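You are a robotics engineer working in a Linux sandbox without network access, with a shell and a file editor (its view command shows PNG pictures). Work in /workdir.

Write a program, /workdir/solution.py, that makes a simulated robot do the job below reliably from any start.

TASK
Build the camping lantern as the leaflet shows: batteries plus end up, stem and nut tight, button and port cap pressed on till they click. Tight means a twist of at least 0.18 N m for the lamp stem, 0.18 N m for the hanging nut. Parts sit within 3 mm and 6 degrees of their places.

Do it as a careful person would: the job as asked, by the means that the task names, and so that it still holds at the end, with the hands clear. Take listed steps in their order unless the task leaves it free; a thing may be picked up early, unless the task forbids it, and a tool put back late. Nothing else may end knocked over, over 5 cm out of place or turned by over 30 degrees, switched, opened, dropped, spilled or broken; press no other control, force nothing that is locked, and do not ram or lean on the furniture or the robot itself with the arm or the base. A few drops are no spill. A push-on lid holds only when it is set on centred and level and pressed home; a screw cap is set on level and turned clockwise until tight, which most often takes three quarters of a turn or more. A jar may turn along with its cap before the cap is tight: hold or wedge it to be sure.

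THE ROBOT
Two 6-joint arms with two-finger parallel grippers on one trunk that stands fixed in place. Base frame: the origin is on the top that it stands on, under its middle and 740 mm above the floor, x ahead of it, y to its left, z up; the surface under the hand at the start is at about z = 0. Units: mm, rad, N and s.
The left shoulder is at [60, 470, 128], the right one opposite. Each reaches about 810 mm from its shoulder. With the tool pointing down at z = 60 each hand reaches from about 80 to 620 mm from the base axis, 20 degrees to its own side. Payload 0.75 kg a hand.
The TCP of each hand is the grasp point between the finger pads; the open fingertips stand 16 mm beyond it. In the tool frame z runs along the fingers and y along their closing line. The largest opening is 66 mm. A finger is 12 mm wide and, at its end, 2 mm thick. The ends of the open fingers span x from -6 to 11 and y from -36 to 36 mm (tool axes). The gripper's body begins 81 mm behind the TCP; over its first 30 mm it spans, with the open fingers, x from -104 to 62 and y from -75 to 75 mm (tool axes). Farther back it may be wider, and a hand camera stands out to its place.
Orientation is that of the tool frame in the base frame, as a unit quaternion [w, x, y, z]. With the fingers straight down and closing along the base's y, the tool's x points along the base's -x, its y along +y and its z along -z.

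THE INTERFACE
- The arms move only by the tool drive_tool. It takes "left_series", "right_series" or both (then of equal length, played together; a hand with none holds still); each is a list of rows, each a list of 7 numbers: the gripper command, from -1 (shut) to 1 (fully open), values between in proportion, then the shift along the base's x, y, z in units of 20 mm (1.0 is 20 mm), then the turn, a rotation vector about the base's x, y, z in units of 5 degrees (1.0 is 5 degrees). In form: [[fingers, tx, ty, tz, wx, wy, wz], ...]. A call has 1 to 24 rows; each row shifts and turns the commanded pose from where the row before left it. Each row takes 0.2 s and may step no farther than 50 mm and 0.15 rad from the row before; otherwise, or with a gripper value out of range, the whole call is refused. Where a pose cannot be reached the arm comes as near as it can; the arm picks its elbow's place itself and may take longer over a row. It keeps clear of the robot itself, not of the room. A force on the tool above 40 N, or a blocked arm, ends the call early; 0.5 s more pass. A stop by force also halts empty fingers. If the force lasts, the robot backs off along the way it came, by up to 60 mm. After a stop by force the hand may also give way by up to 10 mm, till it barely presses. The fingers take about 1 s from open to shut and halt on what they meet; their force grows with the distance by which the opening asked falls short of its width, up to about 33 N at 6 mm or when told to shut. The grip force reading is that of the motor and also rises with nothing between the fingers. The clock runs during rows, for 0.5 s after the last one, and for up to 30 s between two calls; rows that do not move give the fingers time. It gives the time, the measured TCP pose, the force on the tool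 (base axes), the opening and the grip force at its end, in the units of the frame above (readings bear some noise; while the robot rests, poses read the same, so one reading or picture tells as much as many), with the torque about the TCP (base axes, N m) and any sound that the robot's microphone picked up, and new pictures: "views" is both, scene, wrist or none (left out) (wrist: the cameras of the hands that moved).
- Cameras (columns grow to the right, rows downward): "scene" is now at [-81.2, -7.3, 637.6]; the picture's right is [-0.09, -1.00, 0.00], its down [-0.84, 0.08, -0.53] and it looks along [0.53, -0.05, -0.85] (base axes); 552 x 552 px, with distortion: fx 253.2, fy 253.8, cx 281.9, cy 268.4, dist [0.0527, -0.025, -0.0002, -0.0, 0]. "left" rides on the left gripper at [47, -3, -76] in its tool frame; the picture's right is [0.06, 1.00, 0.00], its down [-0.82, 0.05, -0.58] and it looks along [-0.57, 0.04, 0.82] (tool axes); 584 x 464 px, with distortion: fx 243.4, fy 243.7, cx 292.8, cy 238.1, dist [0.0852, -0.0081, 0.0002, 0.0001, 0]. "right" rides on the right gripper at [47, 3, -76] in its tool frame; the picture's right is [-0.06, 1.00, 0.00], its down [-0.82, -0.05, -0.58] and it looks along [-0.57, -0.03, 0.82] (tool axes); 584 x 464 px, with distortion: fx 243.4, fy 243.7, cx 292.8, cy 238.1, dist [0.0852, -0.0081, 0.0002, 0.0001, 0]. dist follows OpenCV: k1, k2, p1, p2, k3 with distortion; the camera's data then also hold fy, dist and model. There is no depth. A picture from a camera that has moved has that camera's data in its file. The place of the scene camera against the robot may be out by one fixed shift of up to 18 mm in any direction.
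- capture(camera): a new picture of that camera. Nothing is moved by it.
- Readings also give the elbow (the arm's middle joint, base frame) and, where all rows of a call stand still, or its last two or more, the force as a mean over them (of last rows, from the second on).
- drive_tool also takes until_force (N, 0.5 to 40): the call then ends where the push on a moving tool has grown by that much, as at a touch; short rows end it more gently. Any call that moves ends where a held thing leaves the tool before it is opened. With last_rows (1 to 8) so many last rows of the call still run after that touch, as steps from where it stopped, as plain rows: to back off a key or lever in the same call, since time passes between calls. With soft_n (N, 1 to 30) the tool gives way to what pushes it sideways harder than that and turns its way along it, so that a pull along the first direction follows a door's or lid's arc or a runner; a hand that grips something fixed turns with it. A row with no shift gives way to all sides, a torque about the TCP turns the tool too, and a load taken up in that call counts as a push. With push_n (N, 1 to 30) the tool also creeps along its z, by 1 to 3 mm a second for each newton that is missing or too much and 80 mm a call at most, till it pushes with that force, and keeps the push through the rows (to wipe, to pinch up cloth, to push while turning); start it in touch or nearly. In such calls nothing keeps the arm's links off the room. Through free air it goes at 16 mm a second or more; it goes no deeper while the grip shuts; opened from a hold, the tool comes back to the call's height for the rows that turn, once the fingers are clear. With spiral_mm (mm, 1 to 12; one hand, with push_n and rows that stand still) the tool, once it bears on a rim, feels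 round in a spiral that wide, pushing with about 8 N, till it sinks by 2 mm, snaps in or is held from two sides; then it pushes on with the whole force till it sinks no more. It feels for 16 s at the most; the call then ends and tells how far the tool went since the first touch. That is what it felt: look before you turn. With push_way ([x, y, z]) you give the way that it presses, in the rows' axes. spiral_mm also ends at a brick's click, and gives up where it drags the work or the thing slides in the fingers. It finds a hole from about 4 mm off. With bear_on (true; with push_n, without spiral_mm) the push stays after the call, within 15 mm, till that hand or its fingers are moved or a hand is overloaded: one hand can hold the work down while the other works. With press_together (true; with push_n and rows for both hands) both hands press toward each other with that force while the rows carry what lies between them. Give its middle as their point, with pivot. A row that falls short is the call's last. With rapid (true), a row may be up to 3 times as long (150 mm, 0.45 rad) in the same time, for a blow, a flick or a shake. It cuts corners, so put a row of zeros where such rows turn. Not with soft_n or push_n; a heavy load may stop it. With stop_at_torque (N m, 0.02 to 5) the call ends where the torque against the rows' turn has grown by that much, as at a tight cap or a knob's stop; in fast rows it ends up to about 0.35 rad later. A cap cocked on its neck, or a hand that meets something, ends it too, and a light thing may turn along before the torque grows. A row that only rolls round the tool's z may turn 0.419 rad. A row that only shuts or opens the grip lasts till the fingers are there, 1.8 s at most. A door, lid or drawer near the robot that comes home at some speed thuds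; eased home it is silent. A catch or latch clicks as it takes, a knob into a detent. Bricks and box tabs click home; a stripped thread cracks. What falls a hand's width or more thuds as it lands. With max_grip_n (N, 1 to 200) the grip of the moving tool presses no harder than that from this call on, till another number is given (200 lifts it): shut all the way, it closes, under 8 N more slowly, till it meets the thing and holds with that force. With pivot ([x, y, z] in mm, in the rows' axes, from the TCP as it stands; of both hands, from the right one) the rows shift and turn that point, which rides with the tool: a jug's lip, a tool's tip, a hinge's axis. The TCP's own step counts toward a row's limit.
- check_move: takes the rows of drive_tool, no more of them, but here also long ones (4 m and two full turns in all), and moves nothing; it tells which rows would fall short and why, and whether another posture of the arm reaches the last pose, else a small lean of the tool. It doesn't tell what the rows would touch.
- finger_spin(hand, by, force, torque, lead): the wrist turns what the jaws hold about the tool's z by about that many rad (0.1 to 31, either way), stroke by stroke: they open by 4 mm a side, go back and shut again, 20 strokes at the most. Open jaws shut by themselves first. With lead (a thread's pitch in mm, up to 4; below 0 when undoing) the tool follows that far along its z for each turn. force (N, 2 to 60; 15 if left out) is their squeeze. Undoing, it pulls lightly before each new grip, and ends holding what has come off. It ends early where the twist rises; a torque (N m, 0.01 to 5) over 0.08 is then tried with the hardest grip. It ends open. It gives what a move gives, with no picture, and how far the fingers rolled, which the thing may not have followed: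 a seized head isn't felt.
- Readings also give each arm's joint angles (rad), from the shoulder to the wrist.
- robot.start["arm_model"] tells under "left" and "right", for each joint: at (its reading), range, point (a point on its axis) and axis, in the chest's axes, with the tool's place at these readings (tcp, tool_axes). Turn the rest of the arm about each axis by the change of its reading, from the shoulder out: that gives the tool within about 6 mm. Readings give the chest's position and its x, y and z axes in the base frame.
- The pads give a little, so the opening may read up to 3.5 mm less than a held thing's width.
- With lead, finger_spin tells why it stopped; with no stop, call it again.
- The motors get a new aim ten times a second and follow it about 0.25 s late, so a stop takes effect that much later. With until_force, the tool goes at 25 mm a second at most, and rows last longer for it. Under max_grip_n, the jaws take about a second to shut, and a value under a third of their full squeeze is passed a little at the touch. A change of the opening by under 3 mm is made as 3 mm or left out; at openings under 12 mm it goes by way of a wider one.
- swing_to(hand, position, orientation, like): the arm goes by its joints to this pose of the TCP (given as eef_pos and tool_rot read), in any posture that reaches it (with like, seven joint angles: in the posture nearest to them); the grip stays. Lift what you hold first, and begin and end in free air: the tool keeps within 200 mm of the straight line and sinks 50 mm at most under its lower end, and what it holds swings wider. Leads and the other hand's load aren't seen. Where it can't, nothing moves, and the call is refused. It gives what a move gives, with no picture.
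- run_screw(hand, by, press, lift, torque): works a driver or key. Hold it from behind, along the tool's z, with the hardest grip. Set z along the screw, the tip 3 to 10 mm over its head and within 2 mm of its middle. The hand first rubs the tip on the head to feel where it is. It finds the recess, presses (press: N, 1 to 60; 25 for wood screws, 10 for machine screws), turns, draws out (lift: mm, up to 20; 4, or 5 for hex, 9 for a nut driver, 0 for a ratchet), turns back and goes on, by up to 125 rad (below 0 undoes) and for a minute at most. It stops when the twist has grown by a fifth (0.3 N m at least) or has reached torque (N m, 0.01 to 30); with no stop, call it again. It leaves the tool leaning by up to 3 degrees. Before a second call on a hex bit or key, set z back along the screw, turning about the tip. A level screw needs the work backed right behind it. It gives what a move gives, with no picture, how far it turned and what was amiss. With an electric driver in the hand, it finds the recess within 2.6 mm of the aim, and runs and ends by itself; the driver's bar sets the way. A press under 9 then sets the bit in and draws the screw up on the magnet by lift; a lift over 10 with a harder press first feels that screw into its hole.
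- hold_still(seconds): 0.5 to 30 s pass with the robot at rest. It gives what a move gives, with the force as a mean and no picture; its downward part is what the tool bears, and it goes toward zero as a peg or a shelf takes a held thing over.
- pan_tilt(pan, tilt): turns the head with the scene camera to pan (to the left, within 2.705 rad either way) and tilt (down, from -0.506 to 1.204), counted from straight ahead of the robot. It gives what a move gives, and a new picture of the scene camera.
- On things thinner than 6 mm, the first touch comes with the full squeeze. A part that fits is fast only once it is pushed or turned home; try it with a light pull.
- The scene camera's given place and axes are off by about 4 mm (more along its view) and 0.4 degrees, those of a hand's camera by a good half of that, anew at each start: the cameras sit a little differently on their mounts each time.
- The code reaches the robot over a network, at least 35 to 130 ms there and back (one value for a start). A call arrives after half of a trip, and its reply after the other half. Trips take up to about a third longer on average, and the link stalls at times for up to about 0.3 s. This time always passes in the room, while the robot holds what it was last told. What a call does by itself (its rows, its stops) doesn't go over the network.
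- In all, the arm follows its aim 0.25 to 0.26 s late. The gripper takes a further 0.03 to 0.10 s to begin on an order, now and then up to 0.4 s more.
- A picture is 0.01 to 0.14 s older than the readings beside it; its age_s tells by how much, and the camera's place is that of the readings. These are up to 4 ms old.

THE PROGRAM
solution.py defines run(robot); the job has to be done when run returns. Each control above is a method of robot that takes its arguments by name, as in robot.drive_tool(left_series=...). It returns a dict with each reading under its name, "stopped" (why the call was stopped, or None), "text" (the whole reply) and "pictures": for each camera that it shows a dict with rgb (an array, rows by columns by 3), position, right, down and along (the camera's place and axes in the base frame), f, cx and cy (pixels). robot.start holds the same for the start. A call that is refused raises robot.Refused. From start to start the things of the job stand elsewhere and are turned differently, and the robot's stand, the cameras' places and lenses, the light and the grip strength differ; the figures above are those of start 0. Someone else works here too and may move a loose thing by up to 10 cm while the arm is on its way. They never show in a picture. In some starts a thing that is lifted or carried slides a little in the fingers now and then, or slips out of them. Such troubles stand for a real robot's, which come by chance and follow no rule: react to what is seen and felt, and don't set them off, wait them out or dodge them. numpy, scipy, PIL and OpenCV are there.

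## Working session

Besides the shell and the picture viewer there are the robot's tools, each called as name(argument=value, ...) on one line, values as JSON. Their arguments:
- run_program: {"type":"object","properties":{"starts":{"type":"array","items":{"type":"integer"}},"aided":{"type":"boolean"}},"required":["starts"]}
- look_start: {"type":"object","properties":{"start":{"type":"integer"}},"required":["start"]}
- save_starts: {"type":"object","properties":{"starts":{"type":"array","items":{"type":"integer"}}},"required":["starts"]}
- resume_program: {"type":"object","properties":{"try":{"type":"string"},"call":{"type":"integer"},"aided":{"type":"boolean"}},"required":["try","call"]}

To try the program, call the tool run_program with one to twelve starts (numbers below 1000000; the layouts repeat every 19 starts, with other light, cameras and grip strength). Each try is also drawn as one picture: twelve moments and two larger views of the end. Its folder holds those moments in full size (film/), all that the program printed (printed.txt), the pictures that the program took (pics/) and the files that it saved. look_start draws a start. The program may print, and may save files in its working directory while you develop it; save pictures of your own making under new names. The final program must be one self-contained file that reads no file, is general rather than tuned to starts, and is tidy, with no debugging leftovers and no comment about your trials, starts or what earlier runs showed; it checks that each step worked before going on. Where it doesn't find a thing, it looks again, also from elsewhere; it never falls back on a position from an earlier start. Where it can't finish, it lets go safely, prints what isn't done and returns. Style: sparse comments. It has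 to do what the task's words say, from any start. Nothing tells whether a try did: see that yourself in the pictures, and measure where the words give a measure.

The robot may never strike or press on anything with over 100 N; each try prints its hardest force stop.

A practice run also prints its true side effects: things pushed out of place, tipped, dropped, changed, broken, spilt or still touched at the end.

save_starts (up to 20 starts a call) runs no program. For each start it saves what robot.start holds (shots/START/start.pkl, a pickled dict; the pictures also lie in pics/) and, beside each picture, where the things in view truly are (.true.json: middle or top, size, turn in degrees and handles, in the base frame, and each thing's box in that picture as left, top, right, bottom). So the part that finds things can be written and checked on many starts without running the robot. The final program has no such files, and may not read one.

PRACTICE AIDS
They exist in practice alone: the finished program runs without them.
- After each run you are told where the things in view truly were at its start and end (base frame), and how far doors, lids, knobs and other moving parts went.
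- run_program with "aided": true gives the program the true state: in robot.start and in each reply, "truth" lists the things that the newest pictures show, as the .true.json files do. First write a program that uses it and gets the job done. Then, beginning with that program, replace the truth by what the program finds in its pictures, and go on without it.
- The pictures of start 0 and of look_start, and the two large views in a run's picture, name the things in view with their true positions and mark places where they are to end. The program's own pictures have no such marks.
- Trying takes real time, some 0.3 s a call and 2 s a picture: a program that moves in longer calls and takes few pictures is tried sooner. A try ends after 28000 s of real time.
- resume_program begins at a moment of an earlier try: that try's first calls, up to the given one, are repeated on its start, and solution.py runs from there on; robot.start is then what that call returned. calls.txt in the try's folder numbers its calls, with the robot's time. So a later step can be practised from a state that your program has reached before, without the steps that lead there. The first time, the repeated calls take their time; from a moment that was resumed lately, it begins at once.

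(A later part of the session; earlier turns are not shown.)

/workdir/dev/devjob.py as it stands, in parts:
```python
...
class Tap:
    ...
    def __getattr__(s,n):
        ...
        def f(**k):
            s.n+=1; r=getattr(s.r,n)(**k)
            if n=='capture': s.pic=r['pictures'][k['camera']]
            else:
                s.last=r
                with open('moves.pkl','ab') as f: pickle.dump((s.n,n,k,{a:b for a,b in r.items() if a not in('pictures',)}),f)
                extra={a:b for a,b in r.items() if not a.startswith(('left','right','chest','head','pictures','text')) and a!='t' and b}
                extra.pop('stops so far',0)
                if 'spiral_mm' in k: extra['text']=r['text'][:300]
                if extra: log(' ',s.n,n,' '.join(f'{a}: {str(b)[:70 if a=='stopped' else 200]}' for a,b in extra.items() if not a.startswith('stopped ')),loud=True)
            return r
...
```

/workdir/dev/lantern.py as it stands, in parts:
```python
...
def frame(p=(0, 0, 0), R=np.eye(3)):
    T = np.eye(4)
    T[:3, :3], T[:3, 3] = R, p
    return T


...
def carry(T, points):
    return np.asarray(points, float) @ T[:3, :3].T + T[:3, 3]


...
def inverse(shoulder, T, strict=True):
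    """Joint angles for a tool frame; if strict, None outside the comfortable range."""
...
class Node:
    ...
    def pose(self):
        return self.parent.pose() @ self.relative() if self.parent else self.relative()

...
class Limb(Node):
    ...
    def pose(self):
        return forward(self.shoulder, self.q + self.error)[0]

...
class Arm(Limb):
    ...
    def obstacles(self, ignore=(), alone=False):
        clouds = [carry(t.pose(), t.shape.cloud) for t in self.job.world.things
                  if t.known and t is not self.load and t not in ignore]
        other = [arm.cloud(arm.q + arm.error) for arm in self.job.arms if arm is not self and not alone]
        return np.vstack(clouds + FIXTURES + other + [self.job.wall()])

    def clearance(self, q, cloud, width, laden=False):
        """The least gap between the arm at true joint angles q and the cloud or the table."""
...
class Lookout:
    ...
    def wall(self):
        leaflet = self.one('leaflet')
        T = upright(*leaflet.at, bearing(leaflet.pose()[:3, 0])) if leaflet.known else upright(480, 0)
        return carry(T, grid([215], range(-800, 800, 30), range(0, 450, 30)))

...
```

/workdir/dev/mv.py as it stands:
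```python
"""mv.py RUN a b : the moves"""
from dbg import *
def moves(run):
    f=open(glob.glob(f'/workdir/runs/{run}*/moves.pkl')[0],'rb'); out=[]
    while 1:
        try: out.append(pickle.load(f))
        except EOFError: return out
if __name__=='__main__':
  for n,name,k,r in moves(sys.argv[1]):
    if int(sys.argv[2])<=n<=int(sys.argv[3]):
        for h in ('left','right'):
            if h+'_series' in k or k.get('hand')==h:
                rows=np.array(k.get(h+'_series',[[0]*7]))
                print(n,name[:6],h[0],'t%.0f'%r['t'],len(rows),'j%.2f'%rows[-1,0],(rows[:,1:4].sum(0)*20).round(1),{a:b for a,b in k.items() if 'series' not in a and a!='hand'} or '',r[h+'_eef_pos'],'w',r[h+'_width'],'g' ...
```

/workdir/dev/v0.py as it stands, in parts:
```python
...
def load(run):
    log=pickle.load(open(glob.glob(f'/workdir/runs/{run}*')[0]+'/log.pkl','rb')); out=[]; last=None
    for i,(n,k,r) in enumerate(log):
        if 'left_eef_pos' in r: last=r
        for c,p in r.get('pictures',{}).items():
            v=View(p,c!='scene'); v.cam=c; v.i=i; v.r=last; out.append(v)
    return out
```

run_program(starts=[20])

```text
start 20: the program ran to its end; ended at 961 s after 575 calls; force stops 1, the hardest at 59 N; side effects: lamp rod0 is still touched; picture: runs/026_start20/film.png
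truly, at the start (base frame, mm): lantern base middle [188.0, -11.0, 50.0], turned -43.0 degrees; large battery middle [328.0, -215.0, 25.0], turned -156.0 degrees; guard rod middle [320.0, 348.0, 88.0], turned -80.0 degrees; large battery middle [122.0, 197.0, 25.0], turned 13.0 degrees; guard rod middle [362.0, 356.0, 88.0], turned -80.0 degrees; large battery middle [290.0, 272.0, 25.0], turned -177.0 degrees; guard rod middle [405.0, 364.0, 88.0], turned -80.0 degrees; large battery middle [348.0, 287.0, 25.0], turned -30.0 degrees; guard rod middle [447.0, 372.0, 88.0], turned -80.0 degrees; battery cover middle [393.0, 185.0, 23.0], turned -19.0 degrees; diffuser tube middle [106.0, 257.0, 37.0], turned 58.0 degrees; globe seal middle [443.0, -160.0, 4.0], turned 2.0 degrees; lantern globe middle [572.0, -185.0, 50.0], turned -9.0 degrees; reflector disc middle [372.0, -8.0, 12.0], turned -151.0 degrees; lantern hood middle [597.0, -352.0, 20.0], turned 158.0 degrees; lamp stem middle [502.0, 382.0, 76.0], turned -80.0 degrees
truly, at the end (base frame, mm): lantern base middle [187.0, -6.0, 50.0], turned -39.0 degrees; large battery middle [328.0, -215.0, 25.0], turned -156.0 degrees; guard rod middle [319.0, 347.0, 145.0], turned -77.0 degrees; large battery middle [122.0, 197.0, 25.0], turned 13.0 degrees; guard rod middle [143.0, 5.0, 100.0], turned 134.0 degrees; large battery middle [290.0, 272.0, 25.0], turned -177.0 degrees; guard rod middle [193.0, 64.0, 100.0], turned -164.0 degrees; large battery middle [348.0, 287.0, 25.0], turned -30.0 degrees; guard rod middle [253.0, 15.0, 100.0], turned -64.0 degrees; battery cover middle [200.0, 10.0, 65.0], turned -48.0 degrees; diffuser tube middle [200.0, 11.0, 125.0], turned 63.0 degrees; globe seal middle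 [200.0, 10.0, 74.0], turned -47.0 degrees; lantern globe middle [200.0, 10.0, 128.0], turned 39.0 degrees; reflector disc middle [372.0, -8.0, 12.0], turned -151.0 degrees; lantern hood middle [597.0, -352.0, 20.0], turned 158.0 degrees; lamp stem middle [200.0, 10.0, 156.0], turned 153.0 degrees
42 pick l cover -41 0 w48.7
79 install cover [-0.6  0.8 42.1] tilt 0.3
95 pick l stem 48 0 w24.6
  186 drive_tool stopped: stopped in row 20 (left hand): the torque grew by the amount asked; th
197 install stem [ 0.1  0.  89. ] tilt 0.2
217 pick l seal -74 50 w3.9
above [-1.04 -0.96 97.32] 52.1
[ 0.77  0.47 96.16] 3.4seal [ 1.43 -0.14 86.36] 3.069338490302803
above [-0.89 -0.03 97.15] 52.1
[-0.71  0.4  96.3 ] -0.6seal [ 1.4  -0.09 86.21] 2.1823628385878076
294 install seal [ 1.4  0.  86.2] tilt 2.1
308 pick l diffuser -79 10 w34.2
352 install diffuser [-1.6  2.1 88.4] tilt 1.8
365 pick r globe 29 20 w56.8
  410 drive_tool stopped: stopped in row 4 (right hand): it sank and bears again, or is held fro the right tool went since the first touch: [-1.3, 5.4, -7.8] text: t: 718.5
left_eef_pos: [201.8, 84.5, 123.2]
left_tool_rot: [0.35, 0.637, 0.579, -0.368]
left_ft_force: [0.1, -0.9, 2.4]
left_mean force: [2.38, -1.06, 3.85]
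left_torque: [0.17, -0.11, 0.02]
left_width
  426 drive_tool stopped: stopped in row 4 (right hand): it sank and bears again, or is held fro the right tool went since the first touch: [-0.2, 1.4, -7.8] text: t: 739.9
left_eef_pos: [201.8, 84.5, 123.2]
left_tool_rot: [0.351, 0.637, 0.58, -0.368]
left_ft_force: [-1.3, 0.9, -1.2]
left_mean force: [0.2, -0.67, 1.55]
left_torque: [0.09, -0.03, 0.21]
left_width
436 install globe [ 1.1 -1.3 81. ] tilt 0.3
449 pick l rod -15 0 w4.5
476 install rod [ 0.4  0.4 18.6] tilt 0.5
488 pick l rod -3 10 w4.5
518 install rod [-1.   1.  24.2] tilt 0.7
529 pick l rod -21 0 w4.5
559 install rod [-0.7 -1.5 19. ] tilt 1.7
572 pick l rod -26 10 w4.5
  575 drive_tool stopped: stopped in row 18 (right hand): the force on the tool passed its limit
575 post r   TROUBLE the right arm stopped in row 18 (right hand): the force on the tool passed its limit at 59 N (the readings are from after the stop); the commanded pose is now the measured one
FAILED 575 Trouble('the right arm stopped in row 18 (right hand): the force on the tool passed its limit at 59 N (the readings are from after the stop); the commanded pose is now the measured one') [('insert', 1248), ('post', 1190), ('travel', 960), ('drive', 864)]
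MARK 575
```

```bash
cd /workdir/dev; sed -i "s/if 'spiral_mm' in k: extra\['text'\]=r\['text'\]\[:300\]/pass/" devjob.py; python mv.py 026 262 278 | cut -c1-120; python mv.py 026 572 575; sed -n '/^365 pick r globe/,/^476 install/p' ../runs/026*/log.txt | cut -c1-250 | grep -v '^$' | grep -v "lower .   *$" | head -60; cat > /tmp/g.py <<'E'
from mv import *
from devjob import *
j=pickle.load(open('/workdir/runs/026_start20/mark575.pkl','rb'))
for t in j.things: t.shape=SHAPES[t.kind]
for a in j.arms: print(a.q/DEG,a.at,a.clearance(a.q+a.error,a.obstacles(),66)); print([(t.kind,round(g)) for t in j.things if (g:=a.clearance(a.q+a.error,np.vstack([carry(t.pose(),t.shape.cloud),j.wall()]),66))<30],a.clearance(a.q+a.error,np.vstack(FIXTURES),66))
print(moves('026')[-1][3]['right_joint angles'],moves('026')[-2][3]['right_joint angles'])
E
PYTHONPATH=. python /tmp/g.py
```

```text
262 drive_ l t508 6 j0.58 [-22.  -42.   -7.2]  [201.3, 14.1, 133.1] w 52.1 g 0.1 F [-4.8, 10.0, 0.8]  
265 drive_ l t510 4 j0.58 [-2.1  2.1 -7.4]  [201.0, 12.9, 131.0] w 52.1 g 0.1 F [1.4, -0.3, 5.7]  
266 drive_ l t511 4 j0.58 [-1.4  1.3 -4.2]  [199.2, 13.5, 126.7] w 52.1 g 0.1 F [-1.8, 1.7, 1.9]  
267 drive_ l t512 4 j0.58 [ 1.6 -0.8 -3.7]  [201.1, 13.9, 120.7] w 52.1 g 0.1 F [2.7, -2.2, 3.5]  
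268 drive_ l t514 4 j0.58 [-0.5 -0.2 -4. ]  [200.2, 13.2, 118.5] w 52.1 g 0.0 F [1.3, -1.3, 4.2]  
269 drive_ l t515 4 j0.58 [ 0.8  1.2 -3.8]  [199.1, 13.4, 114.5] w 52.1 g 0.0 F [-0.2, -2.4, 4.7]  
270 drive_ l t517 4 j0.58 [-0.4 -0.9 -3.2]  [199.1, 12.8, 114.3] w 52.1 g 0.1 F [-0.4, 2.4, 6.1]  
271 drive_ l t518 4 j0.58 [ 0.3  0.2 -2.5]  [200.6, 11.6, 114.3] w 52.1 g 0.1 F [3.2, -2.2, 8.6]  
272 drive_ l t520 4 j0.58 [-0.   0.9 -2.8]  [201.6, 11.4, 113.7] w 52.1 g 0.1 F [3.1, -1.6, 9.4]  
273 drive_ l t520 1 j0.58 [0.  0.  7.2]  [201.3, 13.3, 113.4] w 52.1 g 0.0 F [2.6, -4.7, 3.4]  
276 drive_ l t522 4 j0.58 [ 1.4 -0.7 29.8]  [200.4, 14.7, 127.2] w 52.1 g 0.0 F [-0.8, -1.5, -7.6]  
572 drive_ l t955 4 j-1.00 [0. 0. 0.] {'max_grip_n': 200} [321.9, 346.2, 159.6] w 4.5 g 33.0 F [2.0, -1.8, 4.7]  
573 drive_ l t957 7 j-1.00 [ 0.3  0.  66.3]  [322.1, 346.7, 216.6] w 4.5 g 32.3 F [1.9, -0.4, -7.7]  
575 drive_ r t961 24 j1.00 [  10.8 -169.3 -102.8]  [158.7, -187.8, 28.1] w 66.1 g 0.0 F [0.9, -0.4, 3.3] stopped in row 18 (right hand): the force on the tool passed 
365 pick r globe 29 20 w56.8
  367 look r leaf:0.81,0 hood:0.84,2 !glob (array([414.8,  80.4,  59.1]), 0.2, False, 56.8)
367 post l  
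369 post l 
  371 look r base:0.55,7 !cove:0.23,0 stem:0.75,0 !seal (array([ -4.7,  -3.6, 246.5]), 1.0, True, 56.8)
  372 look l base:0.68,2 cove:0.73,0  (array([ -4.8,  -3.6, 246.6]), 1.0, None, 56.8)
(-2.4 -0.9 232.9 F12)(-0.0 -0.6 220.3 F11)(0.3 -0.6 208.9 F8)(0.3 -0.8 195.0 F8)(0.2 0.4 183.7 F8)(-0.2 1.0 172.4 F6)(-0.1 0.1 160.9 F6)(0.2 -0.6 148.2 F6)(-0.2 0.3 137.0 F4)(0.2 -1.2 124.2 F3)(0.6 0.3 113.3 F3)(0.1 -0.9 100.2 F3)(-0.9 -2.3 97.0 F-3)
  386 look r base:0.82,1 cove:0.46,0 stem:0.69,4 !seal (array([ 0.2, -4. , 98.7]), 0.7, True, 56.8)
  387 look l base:0.67,1 cove:0.73,0 !glob (array([ 0.2, -4. , 98.6]), 0.7, False, 56.8)
(0.6 -1.1 99.2 F3)(-0.7 2.8 98.9 F8)(0.7 0.9 98.5 F0)(0.9 0.4 98.4 F1)392 lower r False
  393 look l base:0.64,0 cove:0.71,0 !glob (array([  1.3,  -1. , 102.5]), 0.5, False, 56.8)
(-0.7 0.2 113.5 F-6)  395 look r base:0.81,0 !cove:0.33,0 stem:0.77,2 !seal (array([  1.2,   0.1, 113.2]), 1.3, True, 56.8)
  396 look l base:0.65,0 cove:0.72,0 !glob (array([  1.2,   0.1, 113.2]), 1.2, False, 56.8)
(-1.0 1.7 109.5 F2)(0.3 -0.5 107.2 F3)(0.8 0.6 106.5 F2)(0.9 -0.1 103.1 F3)(-1.7 -1.2 102.8 F1)(1.2 1.0 100.3 F-1)(0.4 0.4 99.2 F-0)(-1.1 -1.0 98.5 F4)(-0.7 0.8 98.4 F4)(-0.2 -0.2 97.5 F2)(-0.1 -0.0 97.3 F6)408 lower r False
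  409 look l base:0.64,0 cove:0.72,0 !seal !glob (array([ 0.9, -2.8, 97. ]), 0.5, False, 56.8)
  410 drive_tool stopped: stopped in row 4 (right hand): it sank and bears again, or is held fro the right tool went since the first touch: [-1.3, 5.4, -7.8] text: t: 718.5
left_eef_pos: [201.8, 84.5, 123.2]
left_tool_rot: [0.35, 0.637, 0.579, -0.368]
left_ft_force: [0.1, -0.9, 2.4]
left_mean force: [2.38, -1.06, 3.85]
left_torque: [0.17, -0.11, 0.02]
left_width
(-0.8 -0.4 99.5 F-6)  412 look r base:0.83,0 !cove:0.35,0 stem:0.73,3 !seal (array([-1.4,  1.1, 98.9]), 0.4, True, 56.6)
  413 look l base:0.62,1 cove:0.64,0 !seal !glob (array([-1.4,  1. , 99. ]), 0.4, False, 56.6)
(0.3 0.4 96.9 F2)(0.8 0.4 95.3 F2)(1.3 -0.3 92.3 F-2)(-1.2 -1.8 92.2 F-3)(-0.6 -1.6 90.8 F-0)(0.5 1.4 89.5 F1)(-0.7 1.5 89.0 F5)(-1.2 2.5 88.6 F10)(-0.7 1.7 88.3 F6)(-0.8 1.5 88.2 F9)424 lower r False
  425 look l base:0.62,0 cove:0.66,0 !seal !glob (array([ 1.5, -3.3, 87.8]), 0.8, False, 56.6)
  426 drive_tool stopped: stopped in row 4 (right hand): it sank and bears again, or is held fro the right tool went since the first touch: [-0.2, 1.4, -7.8] text: t: 739.9
left_eef_pos: [201.8, 84.5, 123.2]
left_tool_rot: [0.351, 0.637, 0.58, -0.368]
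left_ft_force: [-1.3, 0.9, -1.2]
left_mean force: [0.2, -0.67, 1.55]
left_torque: [0.09, -0.03, 0.21]
left_width
(-0.2 0.9 79.3 F3)(-0.4 1.1 79.1 F-0)(0.0 0.9 79.2 F-1)430 lower r False
  431 look r base:0.86,0 !cove:0.44,0 stem:0.74,1 !seal (array([ 1.3, -0.8, 82.8]), 0.8, True, 56.6)
  432 look l base:0.61,2 cove:0.66,0 !seal !glob (array([ 1.2, -0.7, 82.7]), 0.8, False, 56.6)
432 release r base 
433 release r base 
  435 look r base:0.75,0 !cove:0.31,0 stem:0.78,1 !seal
  436 look l base:0.64,1 cove:0.66,0 !seal !glob
436 install globe [ 1.1 -1.3 81. ] tilt 0.3
436 install rod
436 pick l rod -15 0
  439 look l rod:0.81,3 leaf:0.65,7 rack:0.53,3 
  441 look l rod:0.73,0 leaf:0.52,2 rack:0.49,1 
  445 look l rod:0.76,0 leaf:0.63,1 rack:0.56,2 
449 pick l rod -15 0 w4.5
  451 look l rod:0.79,0 leaf:0.94,0 rack:0.47,1  (array([-37. , 436.2,  61.3]), 1.5, True, 4.5)
451 post r  
453 post r 
  455 look l base:0.57,1 !cove:0.43,0 stem:0.86,4 !batt !seal !glob (array([40.9, 44.1, 98.3]), 3.1, True, 4.5)
  456 look r base:0.67,3 !seal !glob (array([40.4, 44.1, 98.7]), 3.1, True, 4.5)
(5.1 3.8 88.8 F8)(1.7 1.6 68.9 F10)(-1.1 1.2 56.8 F7)(0.4 -0.2 50.1 F6)460 lower l True
  461 look l base:0.53,3 !cove:0.33,0 stem:0.91,11 !seal (array([40.4, 42.5, 47. ]), 2.0, True, 4.5)
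  462 look r base:0.66,2 !cove !seal !glob (array([39.5, 41.6, 48.7]), 1.8, True, 4.5)
(-1.1 0.8 43.8 F6)(-0.8 1.8 42.0 F6)(-0.1 1.6 41.2 F3)(-0.4 0.9 37.0 F-4)(-0.8 0.9 36.8 F-5)(-0.5 0.7 35.4 F-1)468 lower l True
(1.7 -0.4 27.3 F2)(0.9 0.1 23.9 F6)470 lower l True
  471 look l !base:0.44,8 !cove:0.30,21 !batt !seal (array([39.1, 38.8, 23.7]), 0.3, True, 4.5)
  472 look r base:0.67,0 !cove !seal !glob (array([39.7, 39.3, 22.7]), 0.3, True, 4.5)
472 release l base Traceback (most recent call last):
  File "/tmp/g.py", line 1, in <module>
    from mv import *
  File "/workdir/dev/mv.py", line 2, in <module>
    from dbg import *
  File "/workdir/dev/dbg.py", line 2, in <module>
    from lantern import *
  File "/workdir/dev/lantern.py", line 9, in <module>
    import cv2
ModuleNotFoundError: No module named 'cv2'
```

```bash
cd /workdir/dev; cp /tmp/g.py g.py; cat >> g.py <<'E'
m=[x for x in moves('026') if 'right_series' in x[2]]; print(m[-2][3]['right_eef_pos']); rows=np.array(m[-1][2]['right_series']); print((np.cumsum(rows[:,1:4],0)*20+m[-2][3]['right_eef_pos']).round().T)
w,x,y,z=m[-2][3]['right_tool_rot']; T=frame(m[-2][3]['right_eef_pos'],Rotation.from_quat([x,y,z,w]).as_matrix()); Q=[]
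for r in rows: T=frame(T[:3,3]+r[1:4]*20,rot(r[4:]*5*DEG)@T[:3,:3]); Q.append(inverse(j.arms[1].shoulder,T,False)/DEG)
print(np.array(Q).round().T)
E
python g.py
```

```text
[-25.63 -19.22 112.46   0.55  77.48   0.39] [319.87 342.9  217.08] 60.0
[] 60.0
[ 87.75  -1.82 140.67 -45.17  38.12  69.68] [ 159.68 -188.65   29.07] 58.22375194738284
[] 58.22375194738284
[1.531, -0.03, 0.0, 2.452, -0.787, 0.667, 1.216] [1.798, 0.012, 0.0, 2.51, -1.895, 0.702, 2.515]
[98.5, -92.4, 82.9]
[[  97.   98.  110.  122.  132.  141.  148.  154.  159.  162.  164.  165.  164.  163.  160.  157.  152.  147.  142.  136.  129.  123.  116.  109.]
 [ -88.  -89. -102. -111. -122. -132. -143. -154. -166. -177. -188. -198. -208. -218. -227. -235. -242. -248. -253. -257. -260. -262. -262. -262.]
 [  89.   90.   75.   69.   62.   56.   49.   43.   36.   30.   24.   18.   13.    8.    3.   -2.   -5.   -9.  -12.  -15.  -17.  -18.  -19.  -20.]]
[[ 103.  103.  102.  101.   99.   98.   97.   96.   95.   94.   92.   91.   90.   89.   88.   86.   85.   84.   83.   82.   80.   79.   78.   77.]
 [  -0.   -0.    1.    1.    1.    1.    1.    1.    1.    1.    1.    1.    1.    1.    1.    1.    1.    1.    1.    1.    1.    1.    1.    1.]
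 [ 143.  143.  144.  144.  144.  144.  144.  144.  144.  144.  144.  144.  144.  144.  144.  144.  144.  144.  144.  145.  145.  145.  145.  145.]
 [-109. -109. -104.  -99.  -94.  -89.  -84.  -79.  -74.  -69.  -64.  -59.  -54.  -49.  -44.  -39.  -35.  -30.  -25.  -20.  -15.  -10.   -5.   -0.]
 [  40.   40.   40.   40.   40.   40.   40.   40.   40.   40.   40.   40.   40.   40.   40.   40.   40.   40.   40.   40.   40.   40.   40.   40.]
 [ 144.  144.  138.  132.  125.  119.  113.  106.  100.   94.   88.   81.   75.   69.   63.   57.   50.   44.   38.   32.   26.   19.   13.    7.]]
```

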